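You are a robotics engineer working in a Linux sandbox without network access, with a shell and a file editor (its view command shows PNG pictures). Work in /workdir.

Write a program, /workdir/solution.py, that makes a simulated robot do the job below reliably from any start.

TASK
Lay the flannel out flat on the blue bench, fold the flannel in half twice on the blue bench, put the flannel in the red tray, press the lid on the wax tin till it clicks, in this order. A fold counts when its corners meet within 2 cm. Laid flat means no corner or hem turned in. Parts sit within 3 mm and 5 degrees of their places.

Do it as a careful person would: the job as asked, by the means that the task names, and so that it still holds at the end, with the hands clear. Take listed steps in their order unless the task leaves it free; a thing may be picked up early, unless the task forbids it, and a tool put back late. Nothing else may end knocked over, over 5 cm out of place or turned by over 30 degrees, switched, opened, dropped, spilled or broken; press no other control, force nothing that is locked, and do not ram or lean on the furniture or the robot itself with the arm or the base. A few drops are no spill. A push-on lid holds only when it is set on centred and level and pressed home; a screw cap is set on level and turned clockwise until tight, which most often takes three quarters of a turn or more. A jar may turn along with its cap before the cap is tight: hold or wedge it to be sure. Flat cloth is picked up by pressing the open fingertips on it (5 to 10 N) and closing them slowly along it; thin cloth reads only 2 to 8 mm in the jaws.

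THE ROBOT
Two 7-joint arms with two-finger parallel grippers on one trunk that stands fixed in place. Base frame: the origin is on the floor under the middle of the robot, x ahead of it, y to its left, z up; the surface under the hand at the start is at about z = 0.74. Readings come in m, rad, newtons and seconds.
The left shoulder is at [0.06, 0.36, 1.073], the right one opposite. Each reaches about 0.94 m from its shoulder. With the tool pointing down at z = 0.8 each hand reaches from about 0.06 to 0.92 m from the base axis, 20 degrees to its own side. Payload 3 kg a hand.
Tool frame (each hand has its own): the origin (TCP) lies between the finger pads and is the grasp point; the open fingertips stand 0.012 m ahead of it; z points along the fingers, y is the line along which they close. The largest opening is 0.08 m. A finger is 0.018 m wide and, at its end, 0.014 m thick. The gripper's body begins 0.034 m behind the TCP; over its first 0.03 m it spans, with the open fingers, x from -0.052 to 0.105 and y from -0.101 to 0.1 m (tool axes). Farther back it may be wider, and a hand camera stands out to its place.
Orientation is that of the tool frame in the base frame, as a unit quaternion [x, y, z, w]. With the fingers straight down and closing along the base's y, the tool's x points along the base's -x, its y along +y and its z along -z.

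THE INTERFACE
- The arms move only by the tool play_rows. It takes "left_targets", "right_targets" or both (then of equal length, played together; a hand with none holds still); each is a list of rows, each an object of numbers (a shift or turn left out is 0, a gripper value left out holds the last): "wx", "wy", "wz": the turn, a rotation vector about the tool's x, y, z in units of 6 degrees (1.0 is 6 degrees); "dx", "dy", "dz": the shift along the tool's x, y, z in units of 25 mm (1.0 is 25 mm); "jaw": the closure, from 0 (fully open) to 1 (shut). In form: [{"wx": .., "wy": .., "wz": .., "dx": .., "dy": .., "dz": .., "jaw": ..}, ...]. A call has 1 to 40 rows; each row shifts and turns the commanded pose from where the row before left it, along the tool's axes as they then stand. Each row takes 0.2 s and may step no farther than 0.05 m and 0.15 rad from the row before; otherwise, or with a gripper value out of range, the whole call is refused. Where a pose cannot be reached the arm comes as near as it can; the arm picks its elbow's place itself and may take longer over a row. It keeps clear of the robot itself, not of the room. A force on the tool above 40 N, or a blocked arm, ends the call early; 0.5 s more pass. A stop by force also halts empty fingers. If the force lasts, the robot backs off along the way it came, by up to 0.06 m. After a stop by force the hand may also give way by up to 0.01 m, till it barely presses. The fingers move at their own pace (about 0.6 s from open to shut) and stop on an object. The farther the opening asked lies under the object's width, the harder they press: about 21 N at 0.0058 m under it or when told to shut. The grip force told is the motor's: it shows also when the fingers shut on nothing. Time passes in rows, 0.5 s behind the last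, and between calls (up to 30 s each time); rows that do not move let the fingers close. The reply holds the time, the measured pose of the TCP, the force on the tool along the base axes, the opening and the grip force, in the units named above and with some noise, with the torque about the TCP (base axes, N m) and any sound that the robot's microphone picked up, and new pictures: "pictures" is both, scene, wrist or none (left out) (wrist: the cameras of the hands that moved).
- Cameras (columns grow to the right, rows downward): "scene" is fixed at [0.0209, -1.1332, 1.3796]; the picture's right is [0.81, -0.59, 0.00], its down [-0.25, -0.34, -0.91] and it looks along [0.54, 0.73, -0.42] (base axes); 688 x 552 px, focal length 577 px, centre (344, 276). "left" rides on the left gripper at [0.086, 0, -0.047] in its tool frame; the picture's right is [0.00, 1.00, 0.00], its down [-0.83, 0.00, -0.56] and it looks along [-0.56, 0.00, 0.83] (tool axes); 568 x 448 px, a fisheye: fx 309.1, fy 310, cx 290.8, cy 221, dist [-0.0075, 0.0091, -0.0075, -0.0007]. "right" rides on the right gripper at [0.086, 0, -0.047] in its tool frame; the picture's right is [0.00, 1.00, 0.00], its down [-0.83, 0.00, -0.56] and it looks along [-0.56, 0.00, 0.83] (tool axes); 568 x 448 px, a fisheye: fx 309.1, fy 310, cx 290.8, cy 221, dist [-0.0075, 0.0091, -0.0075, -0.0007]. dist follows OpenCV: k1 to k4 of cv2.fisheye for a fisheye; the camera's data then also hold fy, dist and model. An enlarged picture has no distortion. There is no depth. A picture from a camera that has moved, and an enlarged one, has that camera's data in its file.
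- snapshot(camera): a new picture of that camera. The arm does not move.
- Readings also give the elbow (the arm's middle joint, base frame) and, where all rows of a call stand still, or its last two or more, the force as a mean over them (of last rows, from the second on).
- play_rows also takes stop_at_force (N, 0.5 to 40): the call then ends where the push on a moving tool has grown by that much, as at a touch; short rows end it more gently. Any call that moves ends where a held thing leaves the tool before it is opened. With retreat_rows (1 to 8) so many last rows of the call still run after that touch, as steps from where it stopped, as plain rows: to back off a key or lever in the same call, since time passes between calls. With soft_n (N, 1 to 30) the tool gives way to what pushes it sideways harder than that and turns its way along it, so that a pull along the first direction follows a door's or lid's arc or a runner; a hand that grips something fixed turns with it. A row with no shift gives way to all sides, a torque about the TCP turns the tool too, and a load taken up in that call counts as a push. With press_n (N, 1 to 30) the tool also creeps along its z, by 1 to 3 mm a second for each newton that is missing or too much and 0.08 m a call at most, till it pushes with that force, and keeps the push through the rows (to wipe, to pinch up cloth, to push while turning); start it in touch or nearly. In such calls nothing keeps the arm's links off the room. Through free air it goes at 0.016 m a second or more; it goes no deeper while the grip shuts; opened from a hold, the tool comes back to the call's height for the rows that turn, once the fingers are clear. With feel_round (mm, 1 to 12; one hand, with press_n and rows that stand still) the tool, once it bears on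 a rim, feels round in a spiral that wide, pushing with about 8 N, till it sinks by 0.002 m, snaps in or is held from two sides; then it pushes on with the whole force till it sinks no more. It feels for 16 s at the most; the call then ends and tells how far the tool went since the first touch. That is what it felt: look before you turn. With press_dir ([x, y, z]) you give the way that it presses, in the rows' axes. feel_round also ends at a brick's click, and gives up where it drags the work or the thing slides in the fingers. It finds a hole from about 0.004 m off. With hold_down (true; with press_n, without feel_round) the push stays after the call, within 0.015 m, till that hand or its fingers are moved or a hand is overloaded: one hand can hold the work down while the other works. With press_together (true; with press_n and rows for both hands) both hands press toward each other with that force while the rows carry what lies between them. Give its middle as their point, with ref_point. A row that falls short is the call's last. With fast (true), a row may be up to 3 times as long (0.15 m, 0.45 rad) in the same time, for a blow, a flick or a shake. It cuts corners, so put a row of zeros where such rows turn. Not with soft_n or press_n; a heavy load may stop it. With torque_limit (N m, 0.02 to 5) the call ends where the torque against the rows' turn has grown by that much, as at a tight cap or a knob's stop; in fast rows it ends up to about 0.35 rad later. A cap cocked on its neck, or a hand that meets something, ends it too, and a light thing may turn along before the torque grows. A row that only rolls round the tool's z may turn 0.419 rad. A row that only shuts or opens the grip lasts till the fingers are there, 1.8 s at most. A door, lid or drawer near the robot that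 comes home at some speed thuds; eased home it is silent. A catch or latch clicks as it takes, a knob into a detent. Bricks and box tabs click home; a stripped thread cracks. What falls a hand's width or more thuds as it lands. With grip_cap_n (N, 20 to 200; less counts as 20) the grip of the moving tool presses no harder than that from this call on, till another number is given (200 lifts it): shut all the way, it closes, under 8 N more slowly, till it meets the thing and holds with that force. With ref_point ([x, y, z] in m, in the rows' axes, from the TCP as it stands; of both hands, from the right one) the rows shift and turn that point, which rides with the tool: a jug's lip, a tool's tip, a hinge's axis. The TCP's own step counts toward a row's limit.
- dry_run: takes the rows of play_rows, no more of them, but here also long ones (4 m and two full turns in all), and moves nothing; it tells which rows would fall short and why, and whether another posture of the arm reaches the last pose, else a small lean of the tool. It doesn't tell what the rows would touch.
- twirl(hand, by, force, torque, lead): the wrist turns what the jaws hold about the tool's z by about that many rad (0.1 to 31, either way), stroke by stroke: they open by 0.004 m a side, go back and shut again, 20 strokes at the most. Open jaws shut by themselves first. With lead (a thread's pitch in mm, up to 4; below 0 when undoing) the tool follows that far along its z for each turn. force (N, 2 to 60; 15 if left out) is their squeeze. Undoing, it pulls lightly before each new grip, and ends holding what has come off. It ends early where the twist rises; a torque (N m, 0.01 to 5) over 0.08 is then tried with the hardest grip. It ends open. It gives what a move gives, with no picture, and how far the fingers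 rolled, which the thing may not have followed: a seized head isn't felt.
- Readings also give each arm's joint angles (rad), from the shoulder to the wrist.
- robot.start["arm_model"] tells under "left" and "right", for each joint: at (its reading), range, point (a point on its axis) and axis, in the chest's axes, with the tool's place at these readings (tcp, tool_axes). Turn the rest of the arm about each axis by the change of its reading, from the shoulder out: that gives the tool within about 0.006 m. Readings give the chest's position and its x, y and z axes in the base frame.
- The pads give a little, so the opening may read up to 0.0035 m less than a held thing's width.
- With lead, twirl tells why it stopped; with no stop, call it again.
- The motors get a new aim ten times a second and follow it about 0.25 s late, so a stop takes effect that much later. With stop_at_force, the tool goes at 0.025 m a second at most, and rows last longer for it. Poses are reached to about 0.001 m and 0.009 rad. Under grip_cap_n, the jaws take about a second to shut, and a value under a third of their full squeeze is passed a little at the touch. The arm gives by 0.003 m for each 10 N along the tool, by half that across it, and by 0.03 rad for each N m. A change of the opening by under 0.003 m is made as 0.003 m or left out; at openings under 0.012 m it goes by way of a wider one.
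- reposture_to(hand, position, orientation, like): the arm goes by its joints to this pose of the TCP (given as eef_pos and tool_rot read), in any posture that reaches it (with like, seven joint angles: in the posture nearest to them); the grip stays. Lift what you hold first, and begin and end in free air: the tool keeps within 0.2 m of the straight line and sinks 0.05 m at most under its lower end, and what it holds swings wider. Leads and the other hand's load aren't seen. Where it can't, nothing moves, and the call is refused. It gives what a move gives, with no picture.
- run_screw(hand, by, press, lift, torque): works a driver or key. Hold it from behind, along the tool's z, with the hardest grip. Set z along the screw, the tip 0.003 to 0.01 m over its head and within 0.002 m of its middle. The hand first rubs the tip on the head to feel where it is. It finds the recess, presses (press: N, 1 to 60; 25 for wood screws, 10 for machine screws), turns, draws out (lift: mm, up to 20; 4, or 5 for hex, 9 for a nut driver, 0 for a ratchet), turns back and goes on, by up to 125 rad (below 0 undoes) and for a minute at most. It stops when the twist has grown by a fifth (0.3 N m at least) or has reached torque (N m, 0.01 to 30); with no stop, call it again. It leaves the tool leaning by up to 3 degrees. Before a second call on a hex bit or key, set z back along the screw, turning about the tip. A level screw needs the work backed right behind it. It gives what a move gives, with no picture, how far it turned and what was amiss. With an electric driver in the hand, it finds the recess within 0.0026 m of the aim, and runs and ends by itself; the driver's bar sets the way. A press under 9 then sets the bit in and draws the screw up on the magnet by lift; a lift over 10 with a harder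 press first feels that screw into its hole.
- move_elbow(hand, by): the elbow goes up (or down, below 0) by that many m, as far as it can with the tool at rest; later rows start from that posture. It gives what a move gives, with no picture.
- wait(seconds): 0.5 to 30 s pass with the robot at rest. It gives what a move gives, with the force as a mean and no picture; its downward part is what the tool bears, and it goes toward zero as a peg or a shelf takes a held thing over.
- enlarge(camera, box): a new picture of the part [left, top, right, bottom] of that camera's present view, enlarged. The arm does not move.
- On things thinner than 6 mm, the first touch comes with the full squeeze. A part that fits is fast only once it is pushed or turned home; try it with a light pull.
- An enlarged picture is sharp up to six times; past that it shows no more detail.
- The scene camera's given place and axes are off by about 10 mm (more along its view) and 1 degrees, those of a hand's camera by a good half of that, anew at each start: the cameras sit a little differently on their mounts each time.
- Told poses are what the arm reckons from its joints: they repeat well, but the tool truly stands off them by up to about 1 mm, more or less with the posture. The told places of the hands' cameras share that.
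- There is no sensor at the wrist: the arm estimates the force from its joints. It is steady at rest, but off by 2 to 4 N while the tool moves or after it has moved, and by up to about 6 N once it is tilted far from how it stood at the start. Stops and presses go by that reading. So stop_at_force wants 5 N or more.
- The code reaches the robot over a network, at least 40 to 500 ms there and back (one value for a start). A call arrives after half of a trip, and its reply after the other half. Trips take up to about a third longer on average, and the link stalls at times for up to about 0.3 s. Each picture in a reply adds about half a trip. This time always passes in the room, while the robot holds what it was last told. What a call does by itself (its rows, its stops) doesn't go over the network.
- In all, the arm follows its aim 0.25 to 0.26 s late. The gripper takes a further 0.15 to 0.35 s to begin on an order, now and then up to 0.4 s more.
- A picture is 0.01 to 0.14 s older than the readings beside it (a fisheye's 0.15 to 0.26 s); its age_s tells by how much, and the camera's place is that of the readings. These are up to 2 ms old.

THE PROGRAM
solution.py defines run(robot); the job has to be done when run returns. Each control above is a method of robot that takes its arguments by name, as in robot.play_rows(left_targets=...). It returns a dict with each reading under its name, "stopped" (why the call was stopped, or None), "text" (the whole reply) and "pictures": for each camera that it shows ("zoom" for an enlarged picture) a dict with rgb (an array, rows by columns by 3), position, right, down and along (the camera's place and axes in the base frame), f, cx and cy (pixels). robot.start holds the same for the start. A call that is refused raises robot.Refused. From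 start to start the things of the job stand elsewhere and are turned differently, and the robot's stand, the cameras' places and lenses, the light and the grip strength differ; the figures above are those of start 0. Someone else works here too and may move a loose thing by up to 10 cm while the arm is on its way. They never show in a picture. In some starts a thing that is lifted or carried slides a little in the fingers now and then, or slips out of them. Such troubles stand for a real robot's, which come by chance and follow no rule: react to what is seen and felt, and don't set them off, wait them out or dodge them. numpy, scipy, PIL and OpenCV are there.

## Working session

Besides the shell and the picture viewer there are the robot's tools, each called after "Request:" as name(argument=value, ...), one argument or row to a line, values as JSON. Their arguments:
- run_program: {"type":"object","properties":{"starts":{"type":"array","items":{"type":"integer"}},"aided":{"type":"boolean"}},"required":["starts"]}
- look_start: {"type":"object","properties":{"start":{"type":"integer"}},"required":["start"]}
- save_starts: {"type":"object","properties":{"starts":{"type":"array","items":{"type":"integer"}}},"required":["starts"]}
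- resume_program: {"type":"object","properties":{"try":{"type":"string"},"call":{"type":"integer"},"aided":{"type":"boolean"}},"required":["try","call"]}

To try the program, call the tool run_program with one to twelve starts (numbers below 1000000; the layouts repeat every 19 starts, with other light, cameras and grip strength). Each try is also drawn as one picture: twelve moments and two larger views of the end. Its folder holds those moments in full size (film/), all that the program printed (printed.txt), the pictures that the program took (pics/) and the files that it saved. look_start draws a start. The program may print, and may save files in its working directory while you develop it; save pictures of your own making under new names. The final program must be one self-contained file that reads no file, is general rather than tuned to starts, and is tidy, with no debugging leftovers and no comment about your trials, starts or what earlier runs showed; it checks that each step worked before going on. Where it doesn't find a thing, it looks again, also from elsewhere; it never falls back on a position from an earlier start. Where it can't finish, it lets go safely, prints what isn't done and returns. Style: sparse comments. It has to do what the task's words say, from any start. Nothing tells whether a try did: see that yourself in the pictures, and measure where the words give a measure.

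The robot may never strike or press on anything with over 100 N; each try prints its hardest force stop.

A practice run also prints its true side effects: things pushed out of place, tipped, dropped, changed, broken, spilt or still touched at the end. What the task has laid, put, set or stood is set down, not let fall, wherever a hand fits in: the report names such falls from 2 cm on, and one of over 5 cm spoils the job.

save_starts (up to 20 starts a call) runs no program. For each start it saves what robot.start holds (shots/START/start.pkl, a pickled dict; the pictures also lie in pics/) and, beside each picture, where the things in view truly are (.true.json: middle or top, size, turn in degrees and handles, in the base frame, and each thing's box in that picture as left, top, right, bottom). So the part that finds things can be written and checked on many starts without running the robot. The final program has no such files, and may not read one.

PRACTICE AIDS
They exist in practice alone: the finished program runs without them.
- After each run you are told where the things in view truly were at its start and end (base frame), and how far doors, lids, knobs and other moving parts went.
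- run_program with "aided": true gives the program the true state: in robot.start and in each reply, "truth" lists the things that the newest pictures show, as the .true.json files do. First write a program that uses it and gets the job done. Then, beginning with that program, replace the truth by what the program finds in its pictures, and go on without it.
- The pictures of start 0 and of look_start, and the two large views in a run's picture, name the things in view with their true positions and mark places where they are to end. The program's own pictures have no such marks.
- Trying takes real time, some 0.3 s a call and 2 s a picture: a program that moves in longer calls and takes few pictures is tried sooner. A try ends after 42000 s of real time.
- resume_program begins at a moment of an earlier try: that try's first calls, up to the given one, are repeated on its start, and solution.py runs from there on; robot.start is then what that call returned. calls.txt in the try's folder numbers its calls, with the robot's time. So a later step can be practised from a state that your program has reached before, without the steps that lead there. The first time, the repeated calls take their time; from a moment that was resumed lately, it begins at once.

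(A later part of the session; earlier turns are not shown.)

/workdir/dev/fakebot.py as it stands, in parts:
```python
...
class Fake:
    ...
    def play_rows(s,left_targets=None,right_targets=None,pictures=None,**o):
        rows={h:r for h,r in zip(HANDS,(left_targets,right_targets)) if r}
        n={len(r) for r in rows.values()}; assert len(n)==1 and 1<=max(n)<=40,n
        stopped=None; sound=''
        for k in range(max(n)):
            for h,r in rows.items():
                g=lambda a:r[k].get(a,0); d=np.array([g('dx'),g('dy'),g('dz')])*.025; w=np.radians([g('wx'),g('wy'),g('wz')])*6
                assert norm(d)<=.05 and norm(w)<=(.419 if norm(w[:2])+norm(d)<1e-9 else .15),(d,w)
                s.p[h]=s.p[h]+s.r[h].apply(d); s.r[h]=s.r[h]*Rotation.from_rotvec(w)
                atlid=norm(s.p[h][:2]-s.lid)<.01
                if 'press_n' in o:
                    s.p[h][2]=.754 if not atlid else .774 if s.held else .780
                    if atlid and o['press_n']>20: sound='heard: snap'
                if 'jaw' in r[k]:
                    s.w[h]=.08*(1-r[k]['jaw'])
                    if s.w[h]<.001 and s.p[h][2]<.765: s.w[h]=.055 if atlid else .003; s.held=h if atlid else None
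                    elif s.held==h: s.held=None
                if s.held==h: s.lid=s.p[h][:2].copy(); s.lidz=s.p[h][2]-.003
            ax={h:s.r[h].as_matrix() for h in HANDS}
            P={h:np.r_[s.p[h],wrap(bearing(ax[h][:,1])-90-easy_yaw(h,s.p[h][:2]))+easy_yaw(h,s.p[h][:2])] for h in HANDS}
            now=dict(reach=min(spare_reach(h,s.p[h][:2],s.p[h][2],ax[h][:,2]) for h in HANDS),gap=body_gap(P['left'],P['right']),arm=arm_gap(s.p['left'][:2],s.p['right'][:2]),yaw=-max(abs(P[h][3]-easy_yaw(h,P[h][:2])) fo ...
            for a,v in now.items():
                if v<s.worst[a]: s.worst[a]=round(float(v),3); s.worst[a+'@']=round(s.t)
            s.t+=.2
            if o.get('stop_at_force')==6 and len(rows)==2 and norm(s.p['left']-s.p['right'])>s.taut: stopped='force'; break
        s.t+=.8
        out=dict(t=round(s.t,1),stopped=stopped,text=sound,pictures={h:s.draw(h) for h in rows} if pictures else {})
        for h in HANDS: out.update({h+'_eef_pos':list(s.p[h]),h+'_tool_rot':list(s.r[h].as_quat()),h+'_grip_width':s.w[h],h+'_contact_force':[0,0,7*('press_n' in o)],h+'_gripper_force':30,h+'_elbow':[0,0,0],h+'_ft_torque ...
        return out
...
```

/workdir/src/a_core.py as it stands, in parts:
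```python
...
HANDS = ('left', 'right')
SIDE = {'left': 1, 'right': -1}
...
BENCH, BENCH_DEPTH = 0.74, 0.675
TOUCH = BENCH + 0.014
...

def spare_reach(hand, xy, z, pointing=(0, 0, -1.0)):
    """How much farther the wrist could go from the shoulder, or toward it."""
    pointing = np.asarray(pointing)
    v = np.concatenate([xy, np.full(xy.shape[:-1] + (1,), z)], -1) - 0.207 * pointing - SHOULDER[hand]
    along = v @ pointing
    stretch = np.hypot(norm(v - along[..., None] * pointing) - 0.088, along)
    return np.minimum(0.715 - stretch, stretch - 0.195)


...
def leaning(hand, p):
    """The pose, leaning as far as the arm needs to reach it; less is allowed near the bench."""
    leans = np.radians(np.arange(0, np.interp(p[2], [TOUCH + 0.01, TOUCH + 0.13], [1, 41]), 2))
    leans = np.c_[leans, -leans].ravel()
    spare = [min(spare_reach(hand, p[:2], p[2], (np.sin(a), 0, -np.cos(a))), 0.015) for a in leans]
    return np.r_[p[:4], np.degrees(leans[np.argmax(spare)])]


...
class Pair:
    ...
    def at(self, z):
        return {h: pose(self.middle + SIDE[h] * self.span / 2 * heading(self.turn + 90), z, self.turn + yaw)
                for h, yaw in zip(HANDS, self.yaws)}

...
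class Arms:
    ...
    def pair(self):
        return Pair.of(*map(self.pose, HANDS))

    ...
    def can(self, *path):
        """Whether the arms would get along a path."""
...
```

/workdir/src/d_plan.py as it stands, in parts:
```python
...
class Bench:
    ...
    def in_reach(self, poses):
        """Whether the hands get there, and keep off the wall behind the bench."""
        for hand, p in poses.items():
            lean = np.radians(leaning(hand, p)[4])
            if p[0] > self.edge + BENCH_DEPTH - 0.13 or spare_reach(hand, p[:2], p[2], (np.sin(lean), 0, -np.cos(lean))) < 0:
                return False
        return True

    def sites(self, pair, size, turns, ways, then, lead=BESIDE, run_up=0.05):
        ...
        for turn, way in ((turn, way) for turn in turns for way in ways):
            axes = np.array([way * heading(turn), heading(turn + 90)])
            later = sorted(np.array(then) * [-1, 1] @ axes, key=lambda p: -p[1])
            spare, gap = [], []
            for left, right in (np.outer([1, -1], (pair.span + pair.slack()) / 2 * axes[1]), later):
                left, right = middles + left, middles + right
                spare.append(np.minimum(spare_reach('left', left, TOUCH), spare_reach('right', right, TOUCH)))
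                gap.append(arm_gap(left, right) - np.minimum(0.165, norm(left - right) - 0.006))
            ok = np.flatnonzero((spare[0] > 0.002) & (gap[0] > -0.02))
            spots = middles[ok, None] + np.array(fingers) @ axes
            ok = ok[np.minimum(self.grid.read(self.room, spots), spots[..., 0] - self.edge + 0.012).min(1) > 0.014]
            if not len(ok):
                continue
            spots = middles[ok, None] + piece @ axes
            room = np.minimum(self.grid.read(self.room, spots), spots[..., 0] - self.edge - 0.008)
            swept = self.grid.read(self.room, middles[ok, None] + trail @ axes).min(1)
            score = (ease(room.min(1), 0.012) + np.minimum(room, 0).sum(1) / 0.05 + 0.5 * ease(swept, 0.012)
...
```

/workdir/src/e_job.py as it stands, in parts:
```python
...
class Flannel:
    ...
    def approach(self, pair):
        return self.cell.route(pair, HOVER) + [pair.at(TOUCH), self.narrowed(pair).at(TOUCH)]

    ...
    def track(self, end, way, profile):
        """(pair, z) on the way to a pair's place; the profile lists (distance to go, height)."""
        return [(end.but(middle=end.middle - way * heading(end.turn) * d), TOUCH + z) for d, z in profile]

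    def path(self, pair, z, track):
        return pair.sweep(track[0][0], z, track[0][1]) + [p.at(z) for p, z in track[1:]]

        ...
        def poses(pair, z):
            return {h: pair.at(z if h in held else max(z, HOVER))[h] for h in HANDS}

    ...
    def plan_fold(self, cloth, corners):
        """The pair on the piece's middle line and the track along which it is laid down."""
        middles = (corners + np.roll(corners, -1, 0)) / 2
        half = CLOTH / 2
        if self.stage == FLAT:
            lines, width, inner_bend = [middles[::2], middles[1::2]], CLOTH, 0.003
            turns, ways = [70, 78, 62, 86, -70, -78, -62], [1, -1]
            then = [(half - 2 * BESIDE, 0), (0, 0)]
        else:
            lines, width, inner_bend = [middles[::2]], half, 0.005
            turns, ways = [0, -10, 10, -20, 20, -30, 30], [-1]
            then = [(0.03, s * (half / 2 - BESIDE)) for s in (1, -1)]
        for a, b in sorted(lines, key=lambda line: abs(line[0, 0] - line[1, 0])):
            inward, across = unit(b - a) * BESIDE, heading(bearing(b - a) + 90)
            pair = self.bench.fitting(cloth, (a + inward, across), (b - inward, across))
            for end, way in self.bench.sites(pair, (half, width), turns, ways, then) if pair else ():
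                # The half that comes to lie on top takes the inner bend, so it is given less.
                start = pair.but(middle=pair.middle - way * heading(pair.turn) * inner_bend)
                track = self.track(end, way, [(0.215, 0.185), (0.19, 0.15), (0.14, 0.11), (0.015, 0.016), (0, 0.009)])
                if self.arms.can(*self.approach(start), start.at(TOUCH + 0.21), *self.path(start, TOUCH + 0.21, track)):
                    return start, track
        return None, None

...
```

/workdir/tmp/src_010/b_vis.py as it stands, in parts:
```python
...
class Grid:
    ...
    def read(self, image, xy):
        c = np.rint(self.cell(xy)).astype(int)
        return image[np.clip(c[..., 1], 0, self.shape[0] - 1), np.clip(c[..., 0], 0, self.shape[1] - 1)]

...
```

```bash
cd /workdir; python3 - <<'E'
def sub(f,a,b):
    s=open(f).read(); assert s.count(a)==1,(f,a,s.count(a)); open(f,'w').write(s.replace(a,b))
D='/workdir/src/d_plan.py'
sub(D,'''            ok = np.flatnonzero((spare[0] > 0.002)''','''            for hand in HANDS:
                start = middles - (length + 0.05) * axes[0] + SIDE[hand] * pair.span / 2 * axes[1]
                spare[1] = np.minimum(spare[1], np.max([spare_reach(hand, start, TOUCH + length, tilt(lean)) for lean in (-30, 0, 30)], 0))
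            ok = np.flatnonzero((spare[0] > 0.002)''')
sub(D,'''        for hand, p in poses.items():
            lean = np.radians(leaning(hand, p)[4])
            if p[0] > self.edge + BENCH_DEPTH - 0.13 or spare_reach(hand, p[:2], p[2], (np.sin(lean), 0, -np.cos(lean))) < 0:
                return False
        return True
''','''        return all(p[0] < self.edge + BENCH_DEPTH - 0.13 and spare_reach(h, p[:2], p[2], tilt(leaning(h, p)[4])) > 0
                   for h, p in poses.items())
''')
A='/workdir/src/a_core.py'
sub(A,'''def spare_reach(hand, xy, z, pointing=(0, 0, -1.0)):''','''def spare_reach(hand, xy, z, lean=0.0):''')
sub(A,'''    pointing = np.asarray(pointing)
''','''    pointing = np.array([np.sin(np.radians(lean)), 0, -np.cos(np.radians(lean))])
''')
sub(A,'''    leans = np.radians(np.arange(0, np.interp(p[2], [TOUCH + 0.01, TOUCH + 0.13], [1, 41]), 2))
    leans = np.c_[leans, -leans].ravel()
    spare = [min(spare_reach(hand, p[:2], p[2], (np.sin(a), 0, -np.cos(a))), 0.015) for a in leans]
    return np.r_[p[:4], np.degrees(leans[np.argmax(spare)])]
''','''    leans = np.outer(np.arange(0, np.interp(p[2], [TOUCH + 0.01, TOUCH + 0.13], [1, 41]), 2), [1, -1]).ravel()
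    return np.r_[p[:4], max(leans, key=lambda lean: min(spare_reach(hand, p[:2], p[2], lean), 0.015))]
''')
sub(D,"tilt(lean))","lean)")
sub(D,"tilt(leaning(h, p)[4]))","leaning(h, p)[4])")
E='/workdir/src/e_job.py'
sub(E,'''                if self.arms.can(*self.approach(start), start.at(TOUCH + 0.21), *self.path(start, TOUCH + 0.21, track)):
''','''                path = self.approach(start) + [start.at(TOUCH + 0.21)] + self.path(start, TOUCH + 0.21, track)
                if self.bench.in_reach(track[0][0].at(track[0][1])) and self.arms.can(*path):
''')
sub('/workdir/dev/fakebot.py',"s.p[h][2],ax[h][:,2])","s.p[h][2],np.degrees(np.arctan2(ax[h][0,2],-ax[h][2,2])))")
E
dev/build.sh which m1; python3 dev/fakebot.py 3 14 13 4
```

```text
1413 solution.py
3 t 273 cpu 17 reach=0.003 gap=0.02 arm=0.135 yaw=-106.22 room=1 reach@=53 -1 -1 -1 -1 -1 0 1 2 3 E {}
14 t 219 cpu 13 reach=0.007 gap=0.016 arm=0.126 yaw=-110.545 room=1 reach@=52 -1 -1 -1 0 1 2 3 E {}
13 t 272 cpu 17 reach=0.005 gap=0.031 arm=0.135 yaw=-111.249 room=1 reach@=13 -1 -1 -1 -1 -1 0 1 2 3 E {}
4 t 222 cpu 15 reach=0.011 gap=0.017 arm=0.135 yaw=-110.239 room=1 reach@=87 -1 -1 -1 0 1 2 3 E {}
```

Request:
run_program(
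  starts=[0,1,2,3,4,5,6,7,8,9,10,11],
  aided=true,
)

```text
start 0: the program ran to its end; ended at 331 s after 163 calls; force stops 4, the hardest at 40 N; side effects: none; picture: runs/012_start0/film.png
truly, at the start (base frame, m): flannel middle [0.463, -0.04, 0.761], its own corners [[0.476, -0.032, 0.741], [0.558, -0.106, 0.741], [0.484, -0.158, 0.741], [0.381, 0.051, 0.742]], 31% lying open; blue bench top [0.597, -0.15, 0.74], turned -90.0 degrees; red tray top [0.45, 0.28, 0.744], turned -90.0 degrees; wax tin middle [0.358, -0.33, 0.753], turned -133.0 degrees; wax tin lid middle [0.617, -0.331, 0.746], turned -179.0 degrees; red tray middle [0.45, 0.28, 0.755], turned -90.0 degrees
truly, at the end (base frame, m): flannel middle [0.472, -0.064, 0.741], its own corners [[0.307, -0.23, 0.741], [0.626, -0.216, 0.741], [0.64, 0.106, 0.741], [0.319, 0.081, 0.752]], 100% lying open; blue bench top [0.597, -0.15, 0.74], turned -90.0 degrees; red tray top [0.45, 0.28, 0.744], turned -90.0 degrees; wax tin middle [0.358, -0.33, 0.753], turned -133.0 degrees; wax tin lid middle [0.617, -0.331, 0.746], turned -179.0 degrees; red tray middle [0.45, 0.28, 0.755], turned -90.0 degrees
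gave up the flannel would not come right

start 1: the program ran to its end; ended at 204 s after 97 calls; force stops 0; side effects: none; picture: runs/012_start1/film.png
truly, at the start (base frame, m): flannel middle [0.579, -0.124, 0.76], its own corners [[0.592, -0.132, 0.741], [0.626, -0.227, 0.741], [0.56, -0.239, 0.741], [0.504, 0.028, 0.741]], 33% lying open; blue bench top [0.698, -0.2, 0.74], turned -90.0 degrees; red tray top [0.55, 0.23, 0.744], turned -90.0 degrees; wax tin middle [0.432, -0.412, 0.753], turned 103.0 degrees; wax tin lid middle [0.542, -0.353, 0.746], turned -97.0 degrees; red tray middle [0.55, 0.23, 0.755], turned -90.0 degrees
truly, at the end (base frame, m): flannel middle [0.5, -0.11, 0.746], its own corners [[0.584, -0.179, 0.743], [0.571, -0.184, 0.741], [0.568, -0.208, 0.741], [0.583, -0.186, 0.744]], 28% lying open; blue bench top [0.698, -0.2, 0.74], turned -90.0 degrees; red tray top [0.55, 0.23, 0.744], turned -90.0 degrees; wax tin middle [0.432, -0.412, 0.753], turned 103.0 degrees; wax tin lid middle [0.542, -0.353, 0.746], turned -97.0 degrees; red tray middle [0.55, 0.23, 0.755], turned -90.0 degrees
gave up the flannel would not come right

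start 2: the program ran to its end; ended at 308 s after 136 calls; force stops 0; side effects: none; picture: runs/012_start2/film.png
truly, at the start (base frame, m): flannel middle [0.48, -0.119, 0.761], its own corners [[0.504, -0.107, 0.741], [0.604, -0.145, 0.741], [0.503, -0.225, 0.741], [0.367, -0.09, 0.741]], 30% lying open; blue bench top [0.648, -0.2, 0.74], turned -90.0 degrees; red tray top [0.5, 0.23, 0.744], turned -90.0 degrees; wax tin middle [0.388, -0.311, 0.753], turned 172.0 degrees; wax tin lid middle [0.512, -0.31, 0.746], turned -14.0 degrees; red tray middle [0.5, 0.23, 0.755], turned -90.0 degrees
truly, at the end (base frame, m): flannel middle [0.464, -0.075, 0.744], its own corners [[0.629, -0.214, 0.742], [0.3, -0.231, 0.746], [0.305, 0.006, 0.741], [0.618, 0.081, 0.741]], 85% lying open; blue bench top [0.648, -0.2, 0.74], turned -90.0 degrees; red tray top [0.5, 0.23, 0.744], turned -90.0 degrees; wax tin middle [0.388, -0.311, 0.753], turned 172.0 degrees; wax tin lid middle [0.512, -0.31, 0.746], turned -14.0 degrees; red tray middle [0.5, 0.23, 0.755], turned -90.0 degrees
gave up the flannel would not come right

start 3: the program ran to its end; ended at 313 s after 146 calls; force stops 0; side effects: none; picture: runs/012_start3/film.png
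truly, at the start (base frame, m): flannel middle [0.6, -0.114, 0.759], its own corners [[0.605, -0.126, 0.743], [0.656, -0.209, 0.741], [0.565, -0.215, 0.741], [0.559, -0.031, 0.741]], 27% lying open; blue bench top [0.748, -0.25, 0.74], turned -90.0 degrees; red tray top [0.6, 0.18, 0.744], turned -90.0 degrees; wax tin middle [0.599, -0.466, 0.753], turned -139.0 degrees; wax tin lid middle [0.77, -0.459, 0.746], turned 63.0 degrees; red tray middle [0.6, 0.18, 0.755], turned -90.0 degrees
truly, at the end (base frame, m): flannel middle [0.676, -0.189, 0.748], its own corners [[0.673, -0.063, 0.746], [0.629, -0.38, 0.741], [0.544, -0.264, 0.741], [0.695, 0.012, 0.741]], 46% lying open; blue bench top [0.748, -0.25, 0.74], turned -90.0 degrees; red tray top [0.6, 0.18, 0.744], turned -90.0 degrees; wax tin middle [0.599, -0.466, 0.753], turned -139.0 degrees; wax tin lid middle [0.77, -0.459, 0.746], turned 63.0 degrees; red tray middle [0.6, 0.18, 0.755], turned -90.0 degrees
gave up the flannel would not come right

start 4: the program ran to its end; ended at 380 s after 168 calls; force stops 3, the hardest at 40 N; side effects: none; picture: runs/012_start4/film.png
truly, at the start (base frame, m): flannel middle [0.476, -0.074, 0.761], its own corners [[0.494, -0.081, 0.741], [0.528, -0.174, 0.741], [0.436, -0.155, 0.741], [0.43, 0.077, 0.741]], 29% lying open; blue bench top [0.598, -0.2, 0.74], turned -90.0 degrees; red tray top [0.45, 0.23, 0.744], turned -90.0 degrees; wax tin middle [0.423, -0.297, 0.753], turned 60.0 degrees; wax tin lid middle [0.408, -0.439, 0.746], turned 87.0 degrees; red tray middle [0.45, 0.23, 0.755], turned -90.0 degrees
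truly, at the end (base frame, m): flannel middle [0.451, -0.06, 0.742], its own corners [[0.635, 0.086, 0.741], [0.602, -0.24, 0.744], [0.274, -0.203, 0.741], [0.336, 0.091, 0.75]], 96% lying open; blue bench top [0.598, -0.2, 0.74], turned -90.0 degrees; red tray top [0.45, 0.23, 0.744], turned -90.0 degrees; wax tin middle [0.423, -0.297, 0.753], turned 60.0 degrees; wax tin lid middle [0.408, -0.439, 0.746], turned 87.0 degrees; red tray middle [0.45, 0.23, 0.755], turned -90.0 degrees
gave up the flannel would not come right

start 5: the program ran to its end; ended at 227 s after 124 calls; force stops 1, the hardest at 40 N; side effects: none; picture: runs/012_start5/film.png
truly, at the start (base frame, m): flannel middle [0.495, -0.135, 0.761], its own corners [[0.512, -0.131, 0.741], [0.562, -0.225, 0.741], [0.474, -0.222, 0.741], [0.453, -0.002, 0.741]], 30% lying open; blue bench top [0.648, -0.2, 0.74], turned -90.0 degrees; red tray top [0.5, 0.23, 0.744], turned -90.0 degrees; wax tin middle [0.737, -0.397, 0.753], turned -123.0 degrees; wax tin lid middle [0.394, -0.346, 0.746], turned -158.0 degrees; red tray middle [0.5, 0.23, 0.755], turned -90.0 degrees
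truly, at the end (base frame, m): flannel middle [0.543, -0.118, 0.755], its own corners [[0.481, -0.084, 0.744], [0.512, -0.135, 0.741], [0.532, -0.107, 0.741], [0.676, -0.093, 0.741]], 29% lying open; blue bench top [0.648, -0.2, 0.74], turned -90.0 degrees; red tray top [0.5, 0.23, 0.744], turned -90.0 degrees; wax tin middle [0.737, -0.397, 0.753], turned -123.0 degrees; wax tin lid middle [0.394, -0.346, 0.746], turned -158.0 degrees; red tray middle [0.5, 0.23, 0.755], turned -90.0 degrees
gave up the flannel would not come right

start 6: the program ran to its end; ended at 314 s after 130 calls; force stops 0; side effects: none; picture: runs/012_start6/film.png
truly, at the start (base frame, m): flannel middle [0.628, -0.106, 0.76], its own corners [[0.645, -0.104, 0.741], [0.734, -0.163, 0.741], [0.63, -0.21, 0.741], [0.507, -0.005, 0.741]], 31% lying open; blue bench top [0.698, -0.2, 0.74], turned -90.0 degrees; red tray top [0.55, 0.23, 0.744], turned -90.0 degrees; wax tin middle [0.466, -0.47, 0.753], turned -142.0 degrees; wax tin lid middle [0.48, -0.277, 0.746], turned -146.0 degrees; red tray middle [0.55, 0.23, 0.755], turned -90.0 degrees
truly, at the end (base frame, m): flannel middle [0.593, -0.039, 0.757], its own corners [[0.642, -0.134, 0.741], [0.61, -0.124, 0.77], [0.556, -0.112, 0.741], [0.626, -0.044, 0.741]], 28% lying open; blue bench top [0.698, -0.2, 0.74], turned -90.0 degrees; red tray top [0.55, 0.23, 0.744], turned -90.0 degrees; wax tin middle [0.466, -0.47, 0.753], turned -142.0 degrees; wax tin lid middle [0.48, -0.277, 0.746], turned -146.0 degrees; red tray middle [0.55, 0.23, 0.755], turned -90.0 degrees
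gave up the flannel would not come right

start 7: the program ran to its end; ended at 301 s after 143 calls; force stops 1, the hardest at 40 N; side effects: none; picture: runs/012_start7/film.png
truly, at the start (base frame, m): flannel middle [0.502, -0.189, 0.758], its own corners [[0.524, -0.193, 0.741], [0.604, -0.251, 0.743], [0.512, -0.291, 0.741], [0.416, -0.132, 0.741]], 27% lying open; blue bench top [0.648, -0.2, 0.74], turned -90.0 degrees; red tray top [0.5, 0.23, 0.744], turned -90.0 degrees; wax tin middle [0.474, -0.463, 0.753], turned -138.0 degrees; wax tin lid middle [0.661, -0.418, 0.746], turned -74.0 degrees; red tray middle [0.5, 0.23, 0.755], turned -90.0 degrees
truly, at the end (base frame, m): flannel middle [0.509, -0.115, 0.743], its own corners [[0.342, 0.029, 0.741], [0.342, -0.239, 0.741], [0.648, -0.127, 0.746], [0.663, 0.027, 0.752]], 78% lying open; blue bench top [0.648, -0.2, 0.74], turned -90.0 degrees; red tray top [0.5, 0.23, 0.744], turned -90.0 degrees; wax tin middle [0.474, -0.463, 0.753], turned -138.0 degrees; wax tin lid middle [0.661, -0.418, 0.746], turned -74.0 degrees; red tray middle [0.5, 0.23, 0.755], turned -90.0 degrees
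gave up the flannel would not come right

start 8: the program ran to its end; ended at 255 s after 129 calls; force stops 0; side effects: none; picture: runs/012_start8/film.png
truly, at the start (base frame, m): flannel middle [0.601, -0.099, 0.759], its own corners [[0.611, -0.103, 0.741], [0.675, -0.198, 0.741], [0.549, -0.193, 0.741], [0.548, -0.012, 0.742]], 30% lying open; blue bench top [0.698, -0.2, 0.74], turned -90.0 degrees; red tray top [0.55, 0.23, 0.744], turned -90.0 degrees; wax tin middle [0.444, -0.372, 0.753], turned 120.0 degrees; wax tin lid middle [0.584, -0.392, 0.746], turned 40.0 degrees; red tray middle [0.55, 0.23, 0.755], turned -90.0 degrees
truly, at the end (base frame, m): flannel middle [0.592, -0.119, 0.744], its own corners [[0.418, -0.136, 0.741], [0.717, -0.242, 0.741], [0.702, -0.252, 0.741], [0.45, -0.137, 0.744]], 48% lying open; blue bench top [0.698, -0.2, 0.74], turned -90.0 degrees; red tray top [0.55, 0.23, 0.744], turned -90.0 degrees; wax tin middle [0.444, -0.372, 0.753], turned 120.0 degrees; wax tin lid middle [0.584, -0.392, 0.746], turned 40.0 degrees; red tray middle [0.55, 0.23, 0.755], turned -90.0 degrees
gave up the flannel would not come right

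start 9: the program ran to its end; ended at 211 s after 106 calls; force stops 0; side effects: none; picture: runs/012_start9/film.png
truly, at the start (base frame, m): flannel middle [0.549, -0.141, 0.76], its own corners [[0.562, -0.15, 0.741], [0.617, -0.228, 0.741], [0.508, -0.247, 0.741], [0.524, -0.048, 0.741]], 26% lying open; blue bench top [0.698, -0.2, 0.74], turned -90.0 degrees; red tray top [0.55, 0.23, 0.744], turned -90.0 degrees; wax tin middle [0.66, -0.537, 0.753], turned -9.0 degrees; wax tin lid middle [0.49, -0.338, 0.746], turned 177.0 degrees; red tray middle [0.55, 0.23, 0.755], turned -90.0 degrees
truly, at the end (base frame, m): flannel middle [0.595, -0.102, 0.743], its own corners [[0.412, -0.107, 0.741], [0.727, -0.219, 0.745], [0.724, -0.24, 0.741], [0.416, -0.119, 0.741]], 51% lying open; blue bench top [0.698, -0.2, 0.74], turned -90.0 degrees; red tray top [0.55, 0.23, 0.744], turned -90.0 degrees; wax tin middle [0.66, -0.537, 0.753], turned -9.0 degrees; wax tin lid middle [0.49, -0.338, 0.746], turned 177.0 degrees; red tray middle [0.55, 0.23, 0.755], turned -90.0 degrees
gave up the flannel would not come right

start 10: the program ran to its end; ended at 242 s after 112 calls; force stops 0; side effects: none; picture: runs/012_start10/film.png
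truly, at the start (base frame, m): flannel middle [0.509, -0.075, 0.758], its own corners [[0.52, -0.079, 0.741], [0.603, -0.141, 0.741], [0.531, -0.194, 0.741], [0.388, 0.031, 0.741]], 32% lying open; blue bench top [0.698, -0.2, 0.74], turned -90.0 degrees; red tray top [0.55, 0.23, 0.744], turned -90.0 degrees; wax tin middle [0.478, -0.474, 0.753], turned 95.0 degrees; wax tin lid middle [0.632, -0.371, 0.746], turned -74.0 degrees; red tray middle [0.55, 0.23, 0.755], turned -90.0 degrees
truly, at the end (base frame, m): flannel middle [0.572, 0.226, 0.751], its own corners [[0.545, 0.148, 0.748], [0.641, 0.151, 0.756], [0.63, 0.143, 0.756], [0.558, 0.143, 0.745]], 21% lying open; blue bench top [0.698, -0.2, 0.74], turned -90.0 degrees; red tray top [0.55, 0.23, 0.744], turned -90.0 degrees; wax tin middle [0.478, -0.474, 0.753], turned 95.0 degrees; wax tin lid middle [0.632, -0.371, 0.746], turned -74.0 degrees; red tray middle [0.55, 0.23, 0.755], turned -90.0 degrees
gave up the flannel would not come right

start 11: the program ran to its end; ended at 325 s after 158 calls; force stops 0; side effects: none; picture: runs/012_start11/film.png
truly, at the start (base frame, m): flannel middle [0.503, -0.132, 0.761], its own corners [[0.528, -0.137, 0.741], [0.59, -0.206, 0.741], [0.501, -0.251, 0.741], [0.434, -0.018, 0.741]], 30% lying open; blue bench top [0.698, -0.2, 0.74], turned -90.0 degrees; red tray top [0.55, 0.23, 0.744], turned -90.0 degrees; wax tin middle [0.71, -0.318, 0.753], turned 97.0 degrees; wax tin lid middle [0.695, -0.444, 0.746], turned -112.0 degrees; red tray middle [0.55, 0.23, 0.755], turned -90.0 degrees
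truly, at the end (base frame, m): flannel middle [0.585, -0.1, 0.741], its own corners [[0.408, 0.059, 0.741], [0.426, -0.275, 0.741], [0.759, -0.252, 0.741], [0.713, 0.061, 0.742]], 99% lying open; blue bench top [0.698, -0.2, 0.74], turned -90.0 degrees; red tray top [0.55, 0.23, 0.744], turned -90.0 degrees; wax tin middle [0.71, -0.318, 0.753], turned 97.0 degrees; wax tin lid middle [0.695, -0.444, 0.746], turned -112.0 degrees; red tray middle [0.55, 0.23, 0.755], turned -90.0 degrees
gave up the flannel would not come right
```

```bash
cd /workdir; ls runs | tail -15; wc -l src/*.py dev/*.py
```

```text
010_start8
010_start9
011_start4
012_start0
012_start1
012_start10
012_start11
012_start2
012_start3
012_start4
012_start5
012_start6
012_start7
012_start8
012_start9
   277 src/a_core.py
   164 src/b_vis.py
   212 src/c_find.py
   184 src/d_plan.py
   414 src/e_job.py
   143 src/f_lid.py
    84 dev/col.py
    65 dev/cor.py
    12 dev/dm.py
    19 dev/e1.py
    15 dev/e2.py
    33 dev/e3.py
    15 dev/e4.py
    36 dev/e5.py
    56 dev/ex.py
    18 dev/fake.py
    77 dev/fakebot.py
    38 dev/l1.py
    21 dev/lay.py
   107 dev/lib0.py
    13 dev/m1.py
    12 dev/m2.py
    18 dev/p1.py
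    23 dev/p2.py
    23 dev/q1.py
     6 dev/show.py
    15 dev/t1.py
    24 dev/t2.py
    26 dev/t3.py
    14 dev/t4.py
    22 dev/t5.py
    15 dev/t6.py
    10 dev/t7.py
     5 dev/t8.py
    16 dev/t9.py
     9 dev/tl.py
    18 dev/tv.py
    71 dev/vis.py
     6 dev/which.py
  2336 total
```

```bash
cd /workdir; cat src/a_core.py
```

```text
"""Spread a flannel, fold it twice, put it in the tray and press the lid on the wax tin."""
import cv2
import numpy as np
from scipy.ndimage import gaussian_filter1d, maximum_filter1d
from scipy.optimize import least_squares
from scipy.spatial.transform import Rotation
import time, pickle  # DBG
LOG = open('log.txt', 'a')  # DBG
def log(*a): print(*a, file=LOG, flush=True)  # DBG
np.set_printoptions(precision=4, suppress=True, linewidth=200, legacy='1.25')  # DBG

HANDS = ('left', 'right')
SIDE = {'left': 1, 'right': -1}
SHOULDER = {'left': np.array([0.06, 0.36, 1.073]), 'right': np.array([0.06, -0.36, 1.073])}

BENCH, BENCH_DEPTH = 0.74, 0.675
TOUCH = BENCH + 0.014
CLOTH = 0.33
PINCH, GATHER = 0.045, 0.021
TRAY_RIM, TRAY_FLOOR, TRAY_SIZE = 0.03, 0.004, 0.245
TIN_HEIGHT, TIN_RADIUS = 0.027, 0.026
LID_HEIGHT, LID_RADIUS, LID_RING = 0.012, 0.028, 0.019


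class GiveUp(Exception):
    pass


class Mishap(Exception):
    """A step went wrong; the robot has to let go and look again."""


# ---------------------------------------------------------------- geometry

def norm(v):
    return np.linalg.norm(v, axis=-1)


def unit(v):
    v = np.asarray(v, float)
    return v / (norm(v)[..., None] + 1e-12)


def cross(a, b):
    return a[..., 0] * b[..., 1] - a[..., 1] * b[..., 0]


def heading(degrees):
    a = np.radians(degrees)
    return np.stack([np.cos(a), np.sin(a)], -1)


def bearing(v):
    return np.degrees(np.arctan2(v[..., 1], v[..., 0]))


def wrap(angle, period=360.0):
    return (angle + period / 2) % period - period / 2


def fit_line(points):
    """Middle, direction (from first to last) and scatter of points."""
    middle = points.mean(0)
    _, s, vt = np.linalg.svd(points - middle, full_matrices=False)
    return middle, vt[0] * np.sign(vt[0] @ (points[-1] - points[0])), s[1] / np.sqrt(len(points))


def meet(a, b):
    return a[0] + a[1] * cross(b[0] - a[0], b[1]) / (cross(a[1], b[1]) + 1e-9)


def to_segment(p, a, b):
    t = np.clip(((p - a) * (b - a)).sum(-1) / (((b - a) ** 2).sum(-1) + 1e-12), 0, 1)
    return norm(p - a - t[..., None] * (b - a))


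# ---------------------------------------------------------------- arms

def pose(xy, z, yaw, lean=0.0):
    """Fingers down, or leaning ahead; at yaw 0 they close along y with the camera on the robot's side."""
    return np.array([xy[0], xy[1], z, yaw, lean], float)


def attitude(p):
    return Rotation.from_euler('YZY', [-p[4], p[3], 180], degrees=True)


def spare_reach(hand, xy, z, lean=0.0):
    """How much farther the wrist could go from the shoulder, or toward it."""
    pointing = np.array([np.sin(np.radians(lean)), 0, -np.cos(np.radians(lean))])
    v = np.concatenate([xy, np.full(xy.shape[:-1] + (1,), z)], -1) - 0.207 * pointing - SHOULDER[hand]
    along = v @ pointing
    stretch = np.hypot(norm(v - along[..., None] * pointing) - 0.088, along)
    return np.minimum(0.715 - stretch, stretch - 0.195)


def easy_yaw(hand, xy):
    """The yaw in the middle of the wrist's range."""
    return bearing(xy - SHOULDER[hand][:2]) - 45 * SIDE[hand]


def yaw_ok(hand, p):
    return abs(p[3] - easy_yaw(hand, p[:2])) <= 145


def leaning(hand, p):
    """The pose, leaning as far as the arm needs to reach it; less is allowed near the bench."""
    leans = np.outer(np.arange(0, np.interp(p[2], [TOUCH + 0.01, TOUCH + 0.13], [1, 41]), 2), [1, -1]).ravel()
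    return np.r_[p[:4], max(leans, key=lambda lean: min(spare_reach(hand, p[:2], p[2], lean), 0.015))]


def body_gap(a, b):
    """The gap between two grippers' bodies and cameras, seen from above."""
    def boxes(p):
        x, y = -heading(p[3]), heading(p[3] + 90)
        return [p[:2] + np.array([u * x + v * y for u in us for v in (-w, w)])
                for us, w in (((-0.052, 0.04), 0.102), ((0.0, 0.11), 0.04))]
    axes = heading(np.array([a[3], a[3] + 90, b[3], b[3] + 90])).T
    return min(np.maximum((p @ axes).min(0) - (q @ axes).max(0), (q @ axes).min(0) - (p @ axes).max(0)).max()
               for p in boxes(a) for q in boxes(b))


def arm_gap(left, right):
    """The least distance from one hand to the other arm, seen from above; below 0 where the arms cross."""
    sl, sr = (SHOULDER[h][:2] for h in HANDS)
    gap = np.minimum(to_segment(left, sr, right), to_segment(right, sl, left))
    return np.where((cross(right - sr, left - sr) > 0) | (cross(left - sl, right - sl) < 0), gap, -gap)


class Pair:
    """Two hands as one frame: middle, turn (0: the left hand lies along +y), span and each hand's yaw in it."""

    def __init__(self, middle, turn, span, yaws):
        self.middle, self.turn, self.span, self.yaws = np.array(middle[:2], float), turn, span, np.array(yaws, float)

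    @classmethod
    def of(cls, left, right):
        turn = wrap(bearing(left[:2] - right[:2]) - 90)
        return cls((left[:2] + right[:2]) / 2, turn, norm(left[:2] - right[:2]), [left[3] - turn, right[3] - turn])

    def but(self, **changes):
        return Pair(**{**vars(self), **changes})

    def slack(self):
        """How much cloth the two pinches draw from between the hands."""
        return GATHER * np.abs(np.cos(np.radians(self.yaws))).sum()

    def gap(self):
        return body_gap(*self.at(0).values())

    def like(self, other):
        return all(norm(a[:2] - b[:2]) < 0.02 and abs(a[3] - b[3]) < 20 for a, b in zip(self.at(0).values(), other.at(0).values()))

    def toward(self, other, share):
        return Pair(**{k: v + (vars(other)[k] - v) * share for k, v in vars(self).items()})

    def at(self, z):
        return {h: pose(self.middle + SIDE[h] * self.span / 2 * heading(self.turn + 90), z, self.turn + yaw)
                for h, yaw in zip(HANDS, self.yaws)}

    def clear(self):
        left, right = self.at(0).values()
        return self.gap() > 0.01 and arm_gap(left[:2], right[:2]) > 0.128 and yaw_ok('left', left) and yaw_ok('right', right)

    def sweep(self, other, z, other_z):
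        """Poses on the way to another pair."""
        turns = np.abs(other.turn - self.turn + np.r_[0, other.yaws - self.yaws])
        shifts = [norm(a[:3] - b[:3]) for a, b in zip(self.at(z).values(), other.at(other_z).values())]
        n = int(max(turns.max() / 8, max(shifts) / 0.043)) + 1
        return [self.toward(other, k / n).at(z + (other_z - z) * k / n) for k in range(1, n + 1)]


class Arms:
    def __init__(self, robot):
        self.robot = robot
        self.state = dict(robot.start)
        self.clicked = False
        self.count = 0  # DBG

    def call(self, name, **arguments):
        t = time.time()  # DBG
        reply = getattr(self.robot, name)(**arguments)
        self.state.update(reply)
        self.clicked |= any(sound in reply['text'] for sound in ('heard: snap', 'heard: click'))
        self.count += 1  # DBG
        s = self.state  # DBG
        log(f"#{self.count} {name} t={s['t']} real={time.time() - t:.1f} stop={str(reply.get('stopped'))[:150]}", *[f"{h[0]}:{self.pose(h)} F{s[h + '_contact_force']} w{s[h + '_grip_width']} g{s[h + '_gripper_force']}" for h in HANDS], *[np.round(s[h + '_elbow'], 2) for h in HANDS if reply['pictures']])  # DBG
        [log('    TRUE', o['own_corners'], o['lies_open'], o['top_z']) for o in reply.get('truth') or [] if o['name'] == 'flannel' and reply['pictures']]  # DBG
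        [log('    TEXT', l[:300]) for l in reply['text'].splitlines() if any(w in l for w in ('sound', 'click', 'thud', 'heard', 'felt', 'short', 'slid'))]  # DBG
        self.truth = {**getattr(self, 'truth', {}), **{o['name']: o for o in reply.get('truth') or []}}  # DBG
        return reply

    def place(self, hand):
        return np.array(self.state[hand + '_eef_pos'], float)

    def rotation(self, hand):
        return Rotation.from_quat(self.state[hand + '_tool_rot'])

    def width(self, hand):
        return self.state[hand + '_grip_width']

    def force(self, hand):
        return np.array(self.state[hand + '_contact_force'], float)

    def pose(self, hand):
        pointing = self.rotation(hand).apply([0, 0, 1])
        lean = np.degrees(np.arctan2(pointing[0], -pointing[2]))
        closing = (Rotation.from_euler('y', lean, degrees=True) * self.rotation(hand)).apply([0, 1, 0])
        easy = easy_yaw(hand, self.place(hand)[:2])
        return np.r_[self.place(hand), wrap(bearing(closing) - 90 - easy) + easy, lean]

    def pair(self):
        return Pair.of(*map(self.pose, HANDS))

    def height(self):
        return np.mean([self.place(h)[2] for h in HANDS])

    def rows(self, path, step=0.047, twist=8.3):
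        """Rows for each hand along a list of {hand: pose}."""
        last = {h: self.pose(h) for h in path[0]}
        at = {h: (self.place(h), self.rotation(h)) for h in last}
        rows = {h: [] for h in last}
        for goal in path:
            n = max(max(norm(goal[h][:3] - last[h][:3]) / step, norm(goal[h][3:] - last[h][3:]) / twist) for h in last)
            n = max(1, int(np.ceil(n)))
            for h in last:
                for k in range(1, n + 1):
                    p = last[h] + (goal[h] - last[h]) * k / n
                    back = at[h][1].inv()
                    shift = back.apply(p[:3] - at[h][0]) / 0.025
                    turn = (back * attitude(p)).as_rotvec(degrees=True) / 6
                    turn *= min(1, 1.03 * twist / 6 / (norm(turn) + 1e-9))
                    rows[h].append(dict(zip(('dx', 'dy', 'dz', 'wx', 'wy', 'wz'), map(float, (*shift, *turn)))))
                    at[h] = (p[:3], at[h][1] * Rotation.from_rotvec(turn * 6, degrees=True))
            last = goal
        return rows

    def play(self, rows, pictures=None, **options):
        n = len(next(iter(rows.values())))
        for first in range(0, n, 40):
            if pictures and first + 40 >= n:
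                options['pictures'] = pictures
            reply = self.call('play_rows', **{h + '_targets': r[first:first + 40] for h, r in rows.items()}, **options)
            if reply['stopped']:
                break
        return reply

    def move(self, *path, step=0.047, opening=None, rest=0, **options):
        """Goes along a list of {hand: pose}; the reply counts as stopped where the hands fell short."""
        rows = self.rows([{h: leaning(h, p) for h, p in goal.items()} for goal in path], step)
        for r in rows.values():
            r += [dict(dx=0.0) for _ in range(rest)]
            if opening is not None:
                r[0]['jaw'] = closure(opening)
        reply = self.play(rows, **options)
        if not reply['stopped'] and max(norm(self.place(h) - p[:3]) for h, p in path[-1].items()) > 0.015:
            reply = {**reply, 'stopped': 'an arm fell short'}
        return reply

    def can(self, *path):
        """Whether the arms would get along a path."""
        path = path[::-(len(path) // 36 + 1)][::-1]
        rows = self.rows([{h: leaning(h, p) for h, p in goal.items()} for goal in path], 1.0, 170)
        reply = self.robot.dry_run(**{h + '_targets': r for h, r in rows.items()})
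        self.count += 1  # DBG
        log(f'#{self.count} dry', len(path), reply['text'][:230].replace('\n', ' | '))  # DBG
        return 'fall short' not in reply['text']

    def stay(self, hands, rows, **options):
        return self.play({h: [dict(dx=0.0)] * rows for h in hands}, **options)

    def jaws(self, hands, opening, **options):
        return self.play({h: [dict(jaw=closure(opening))] for h in hands}, **options)


def closure(opening):
    return float(1 - opening / 0.08)
```

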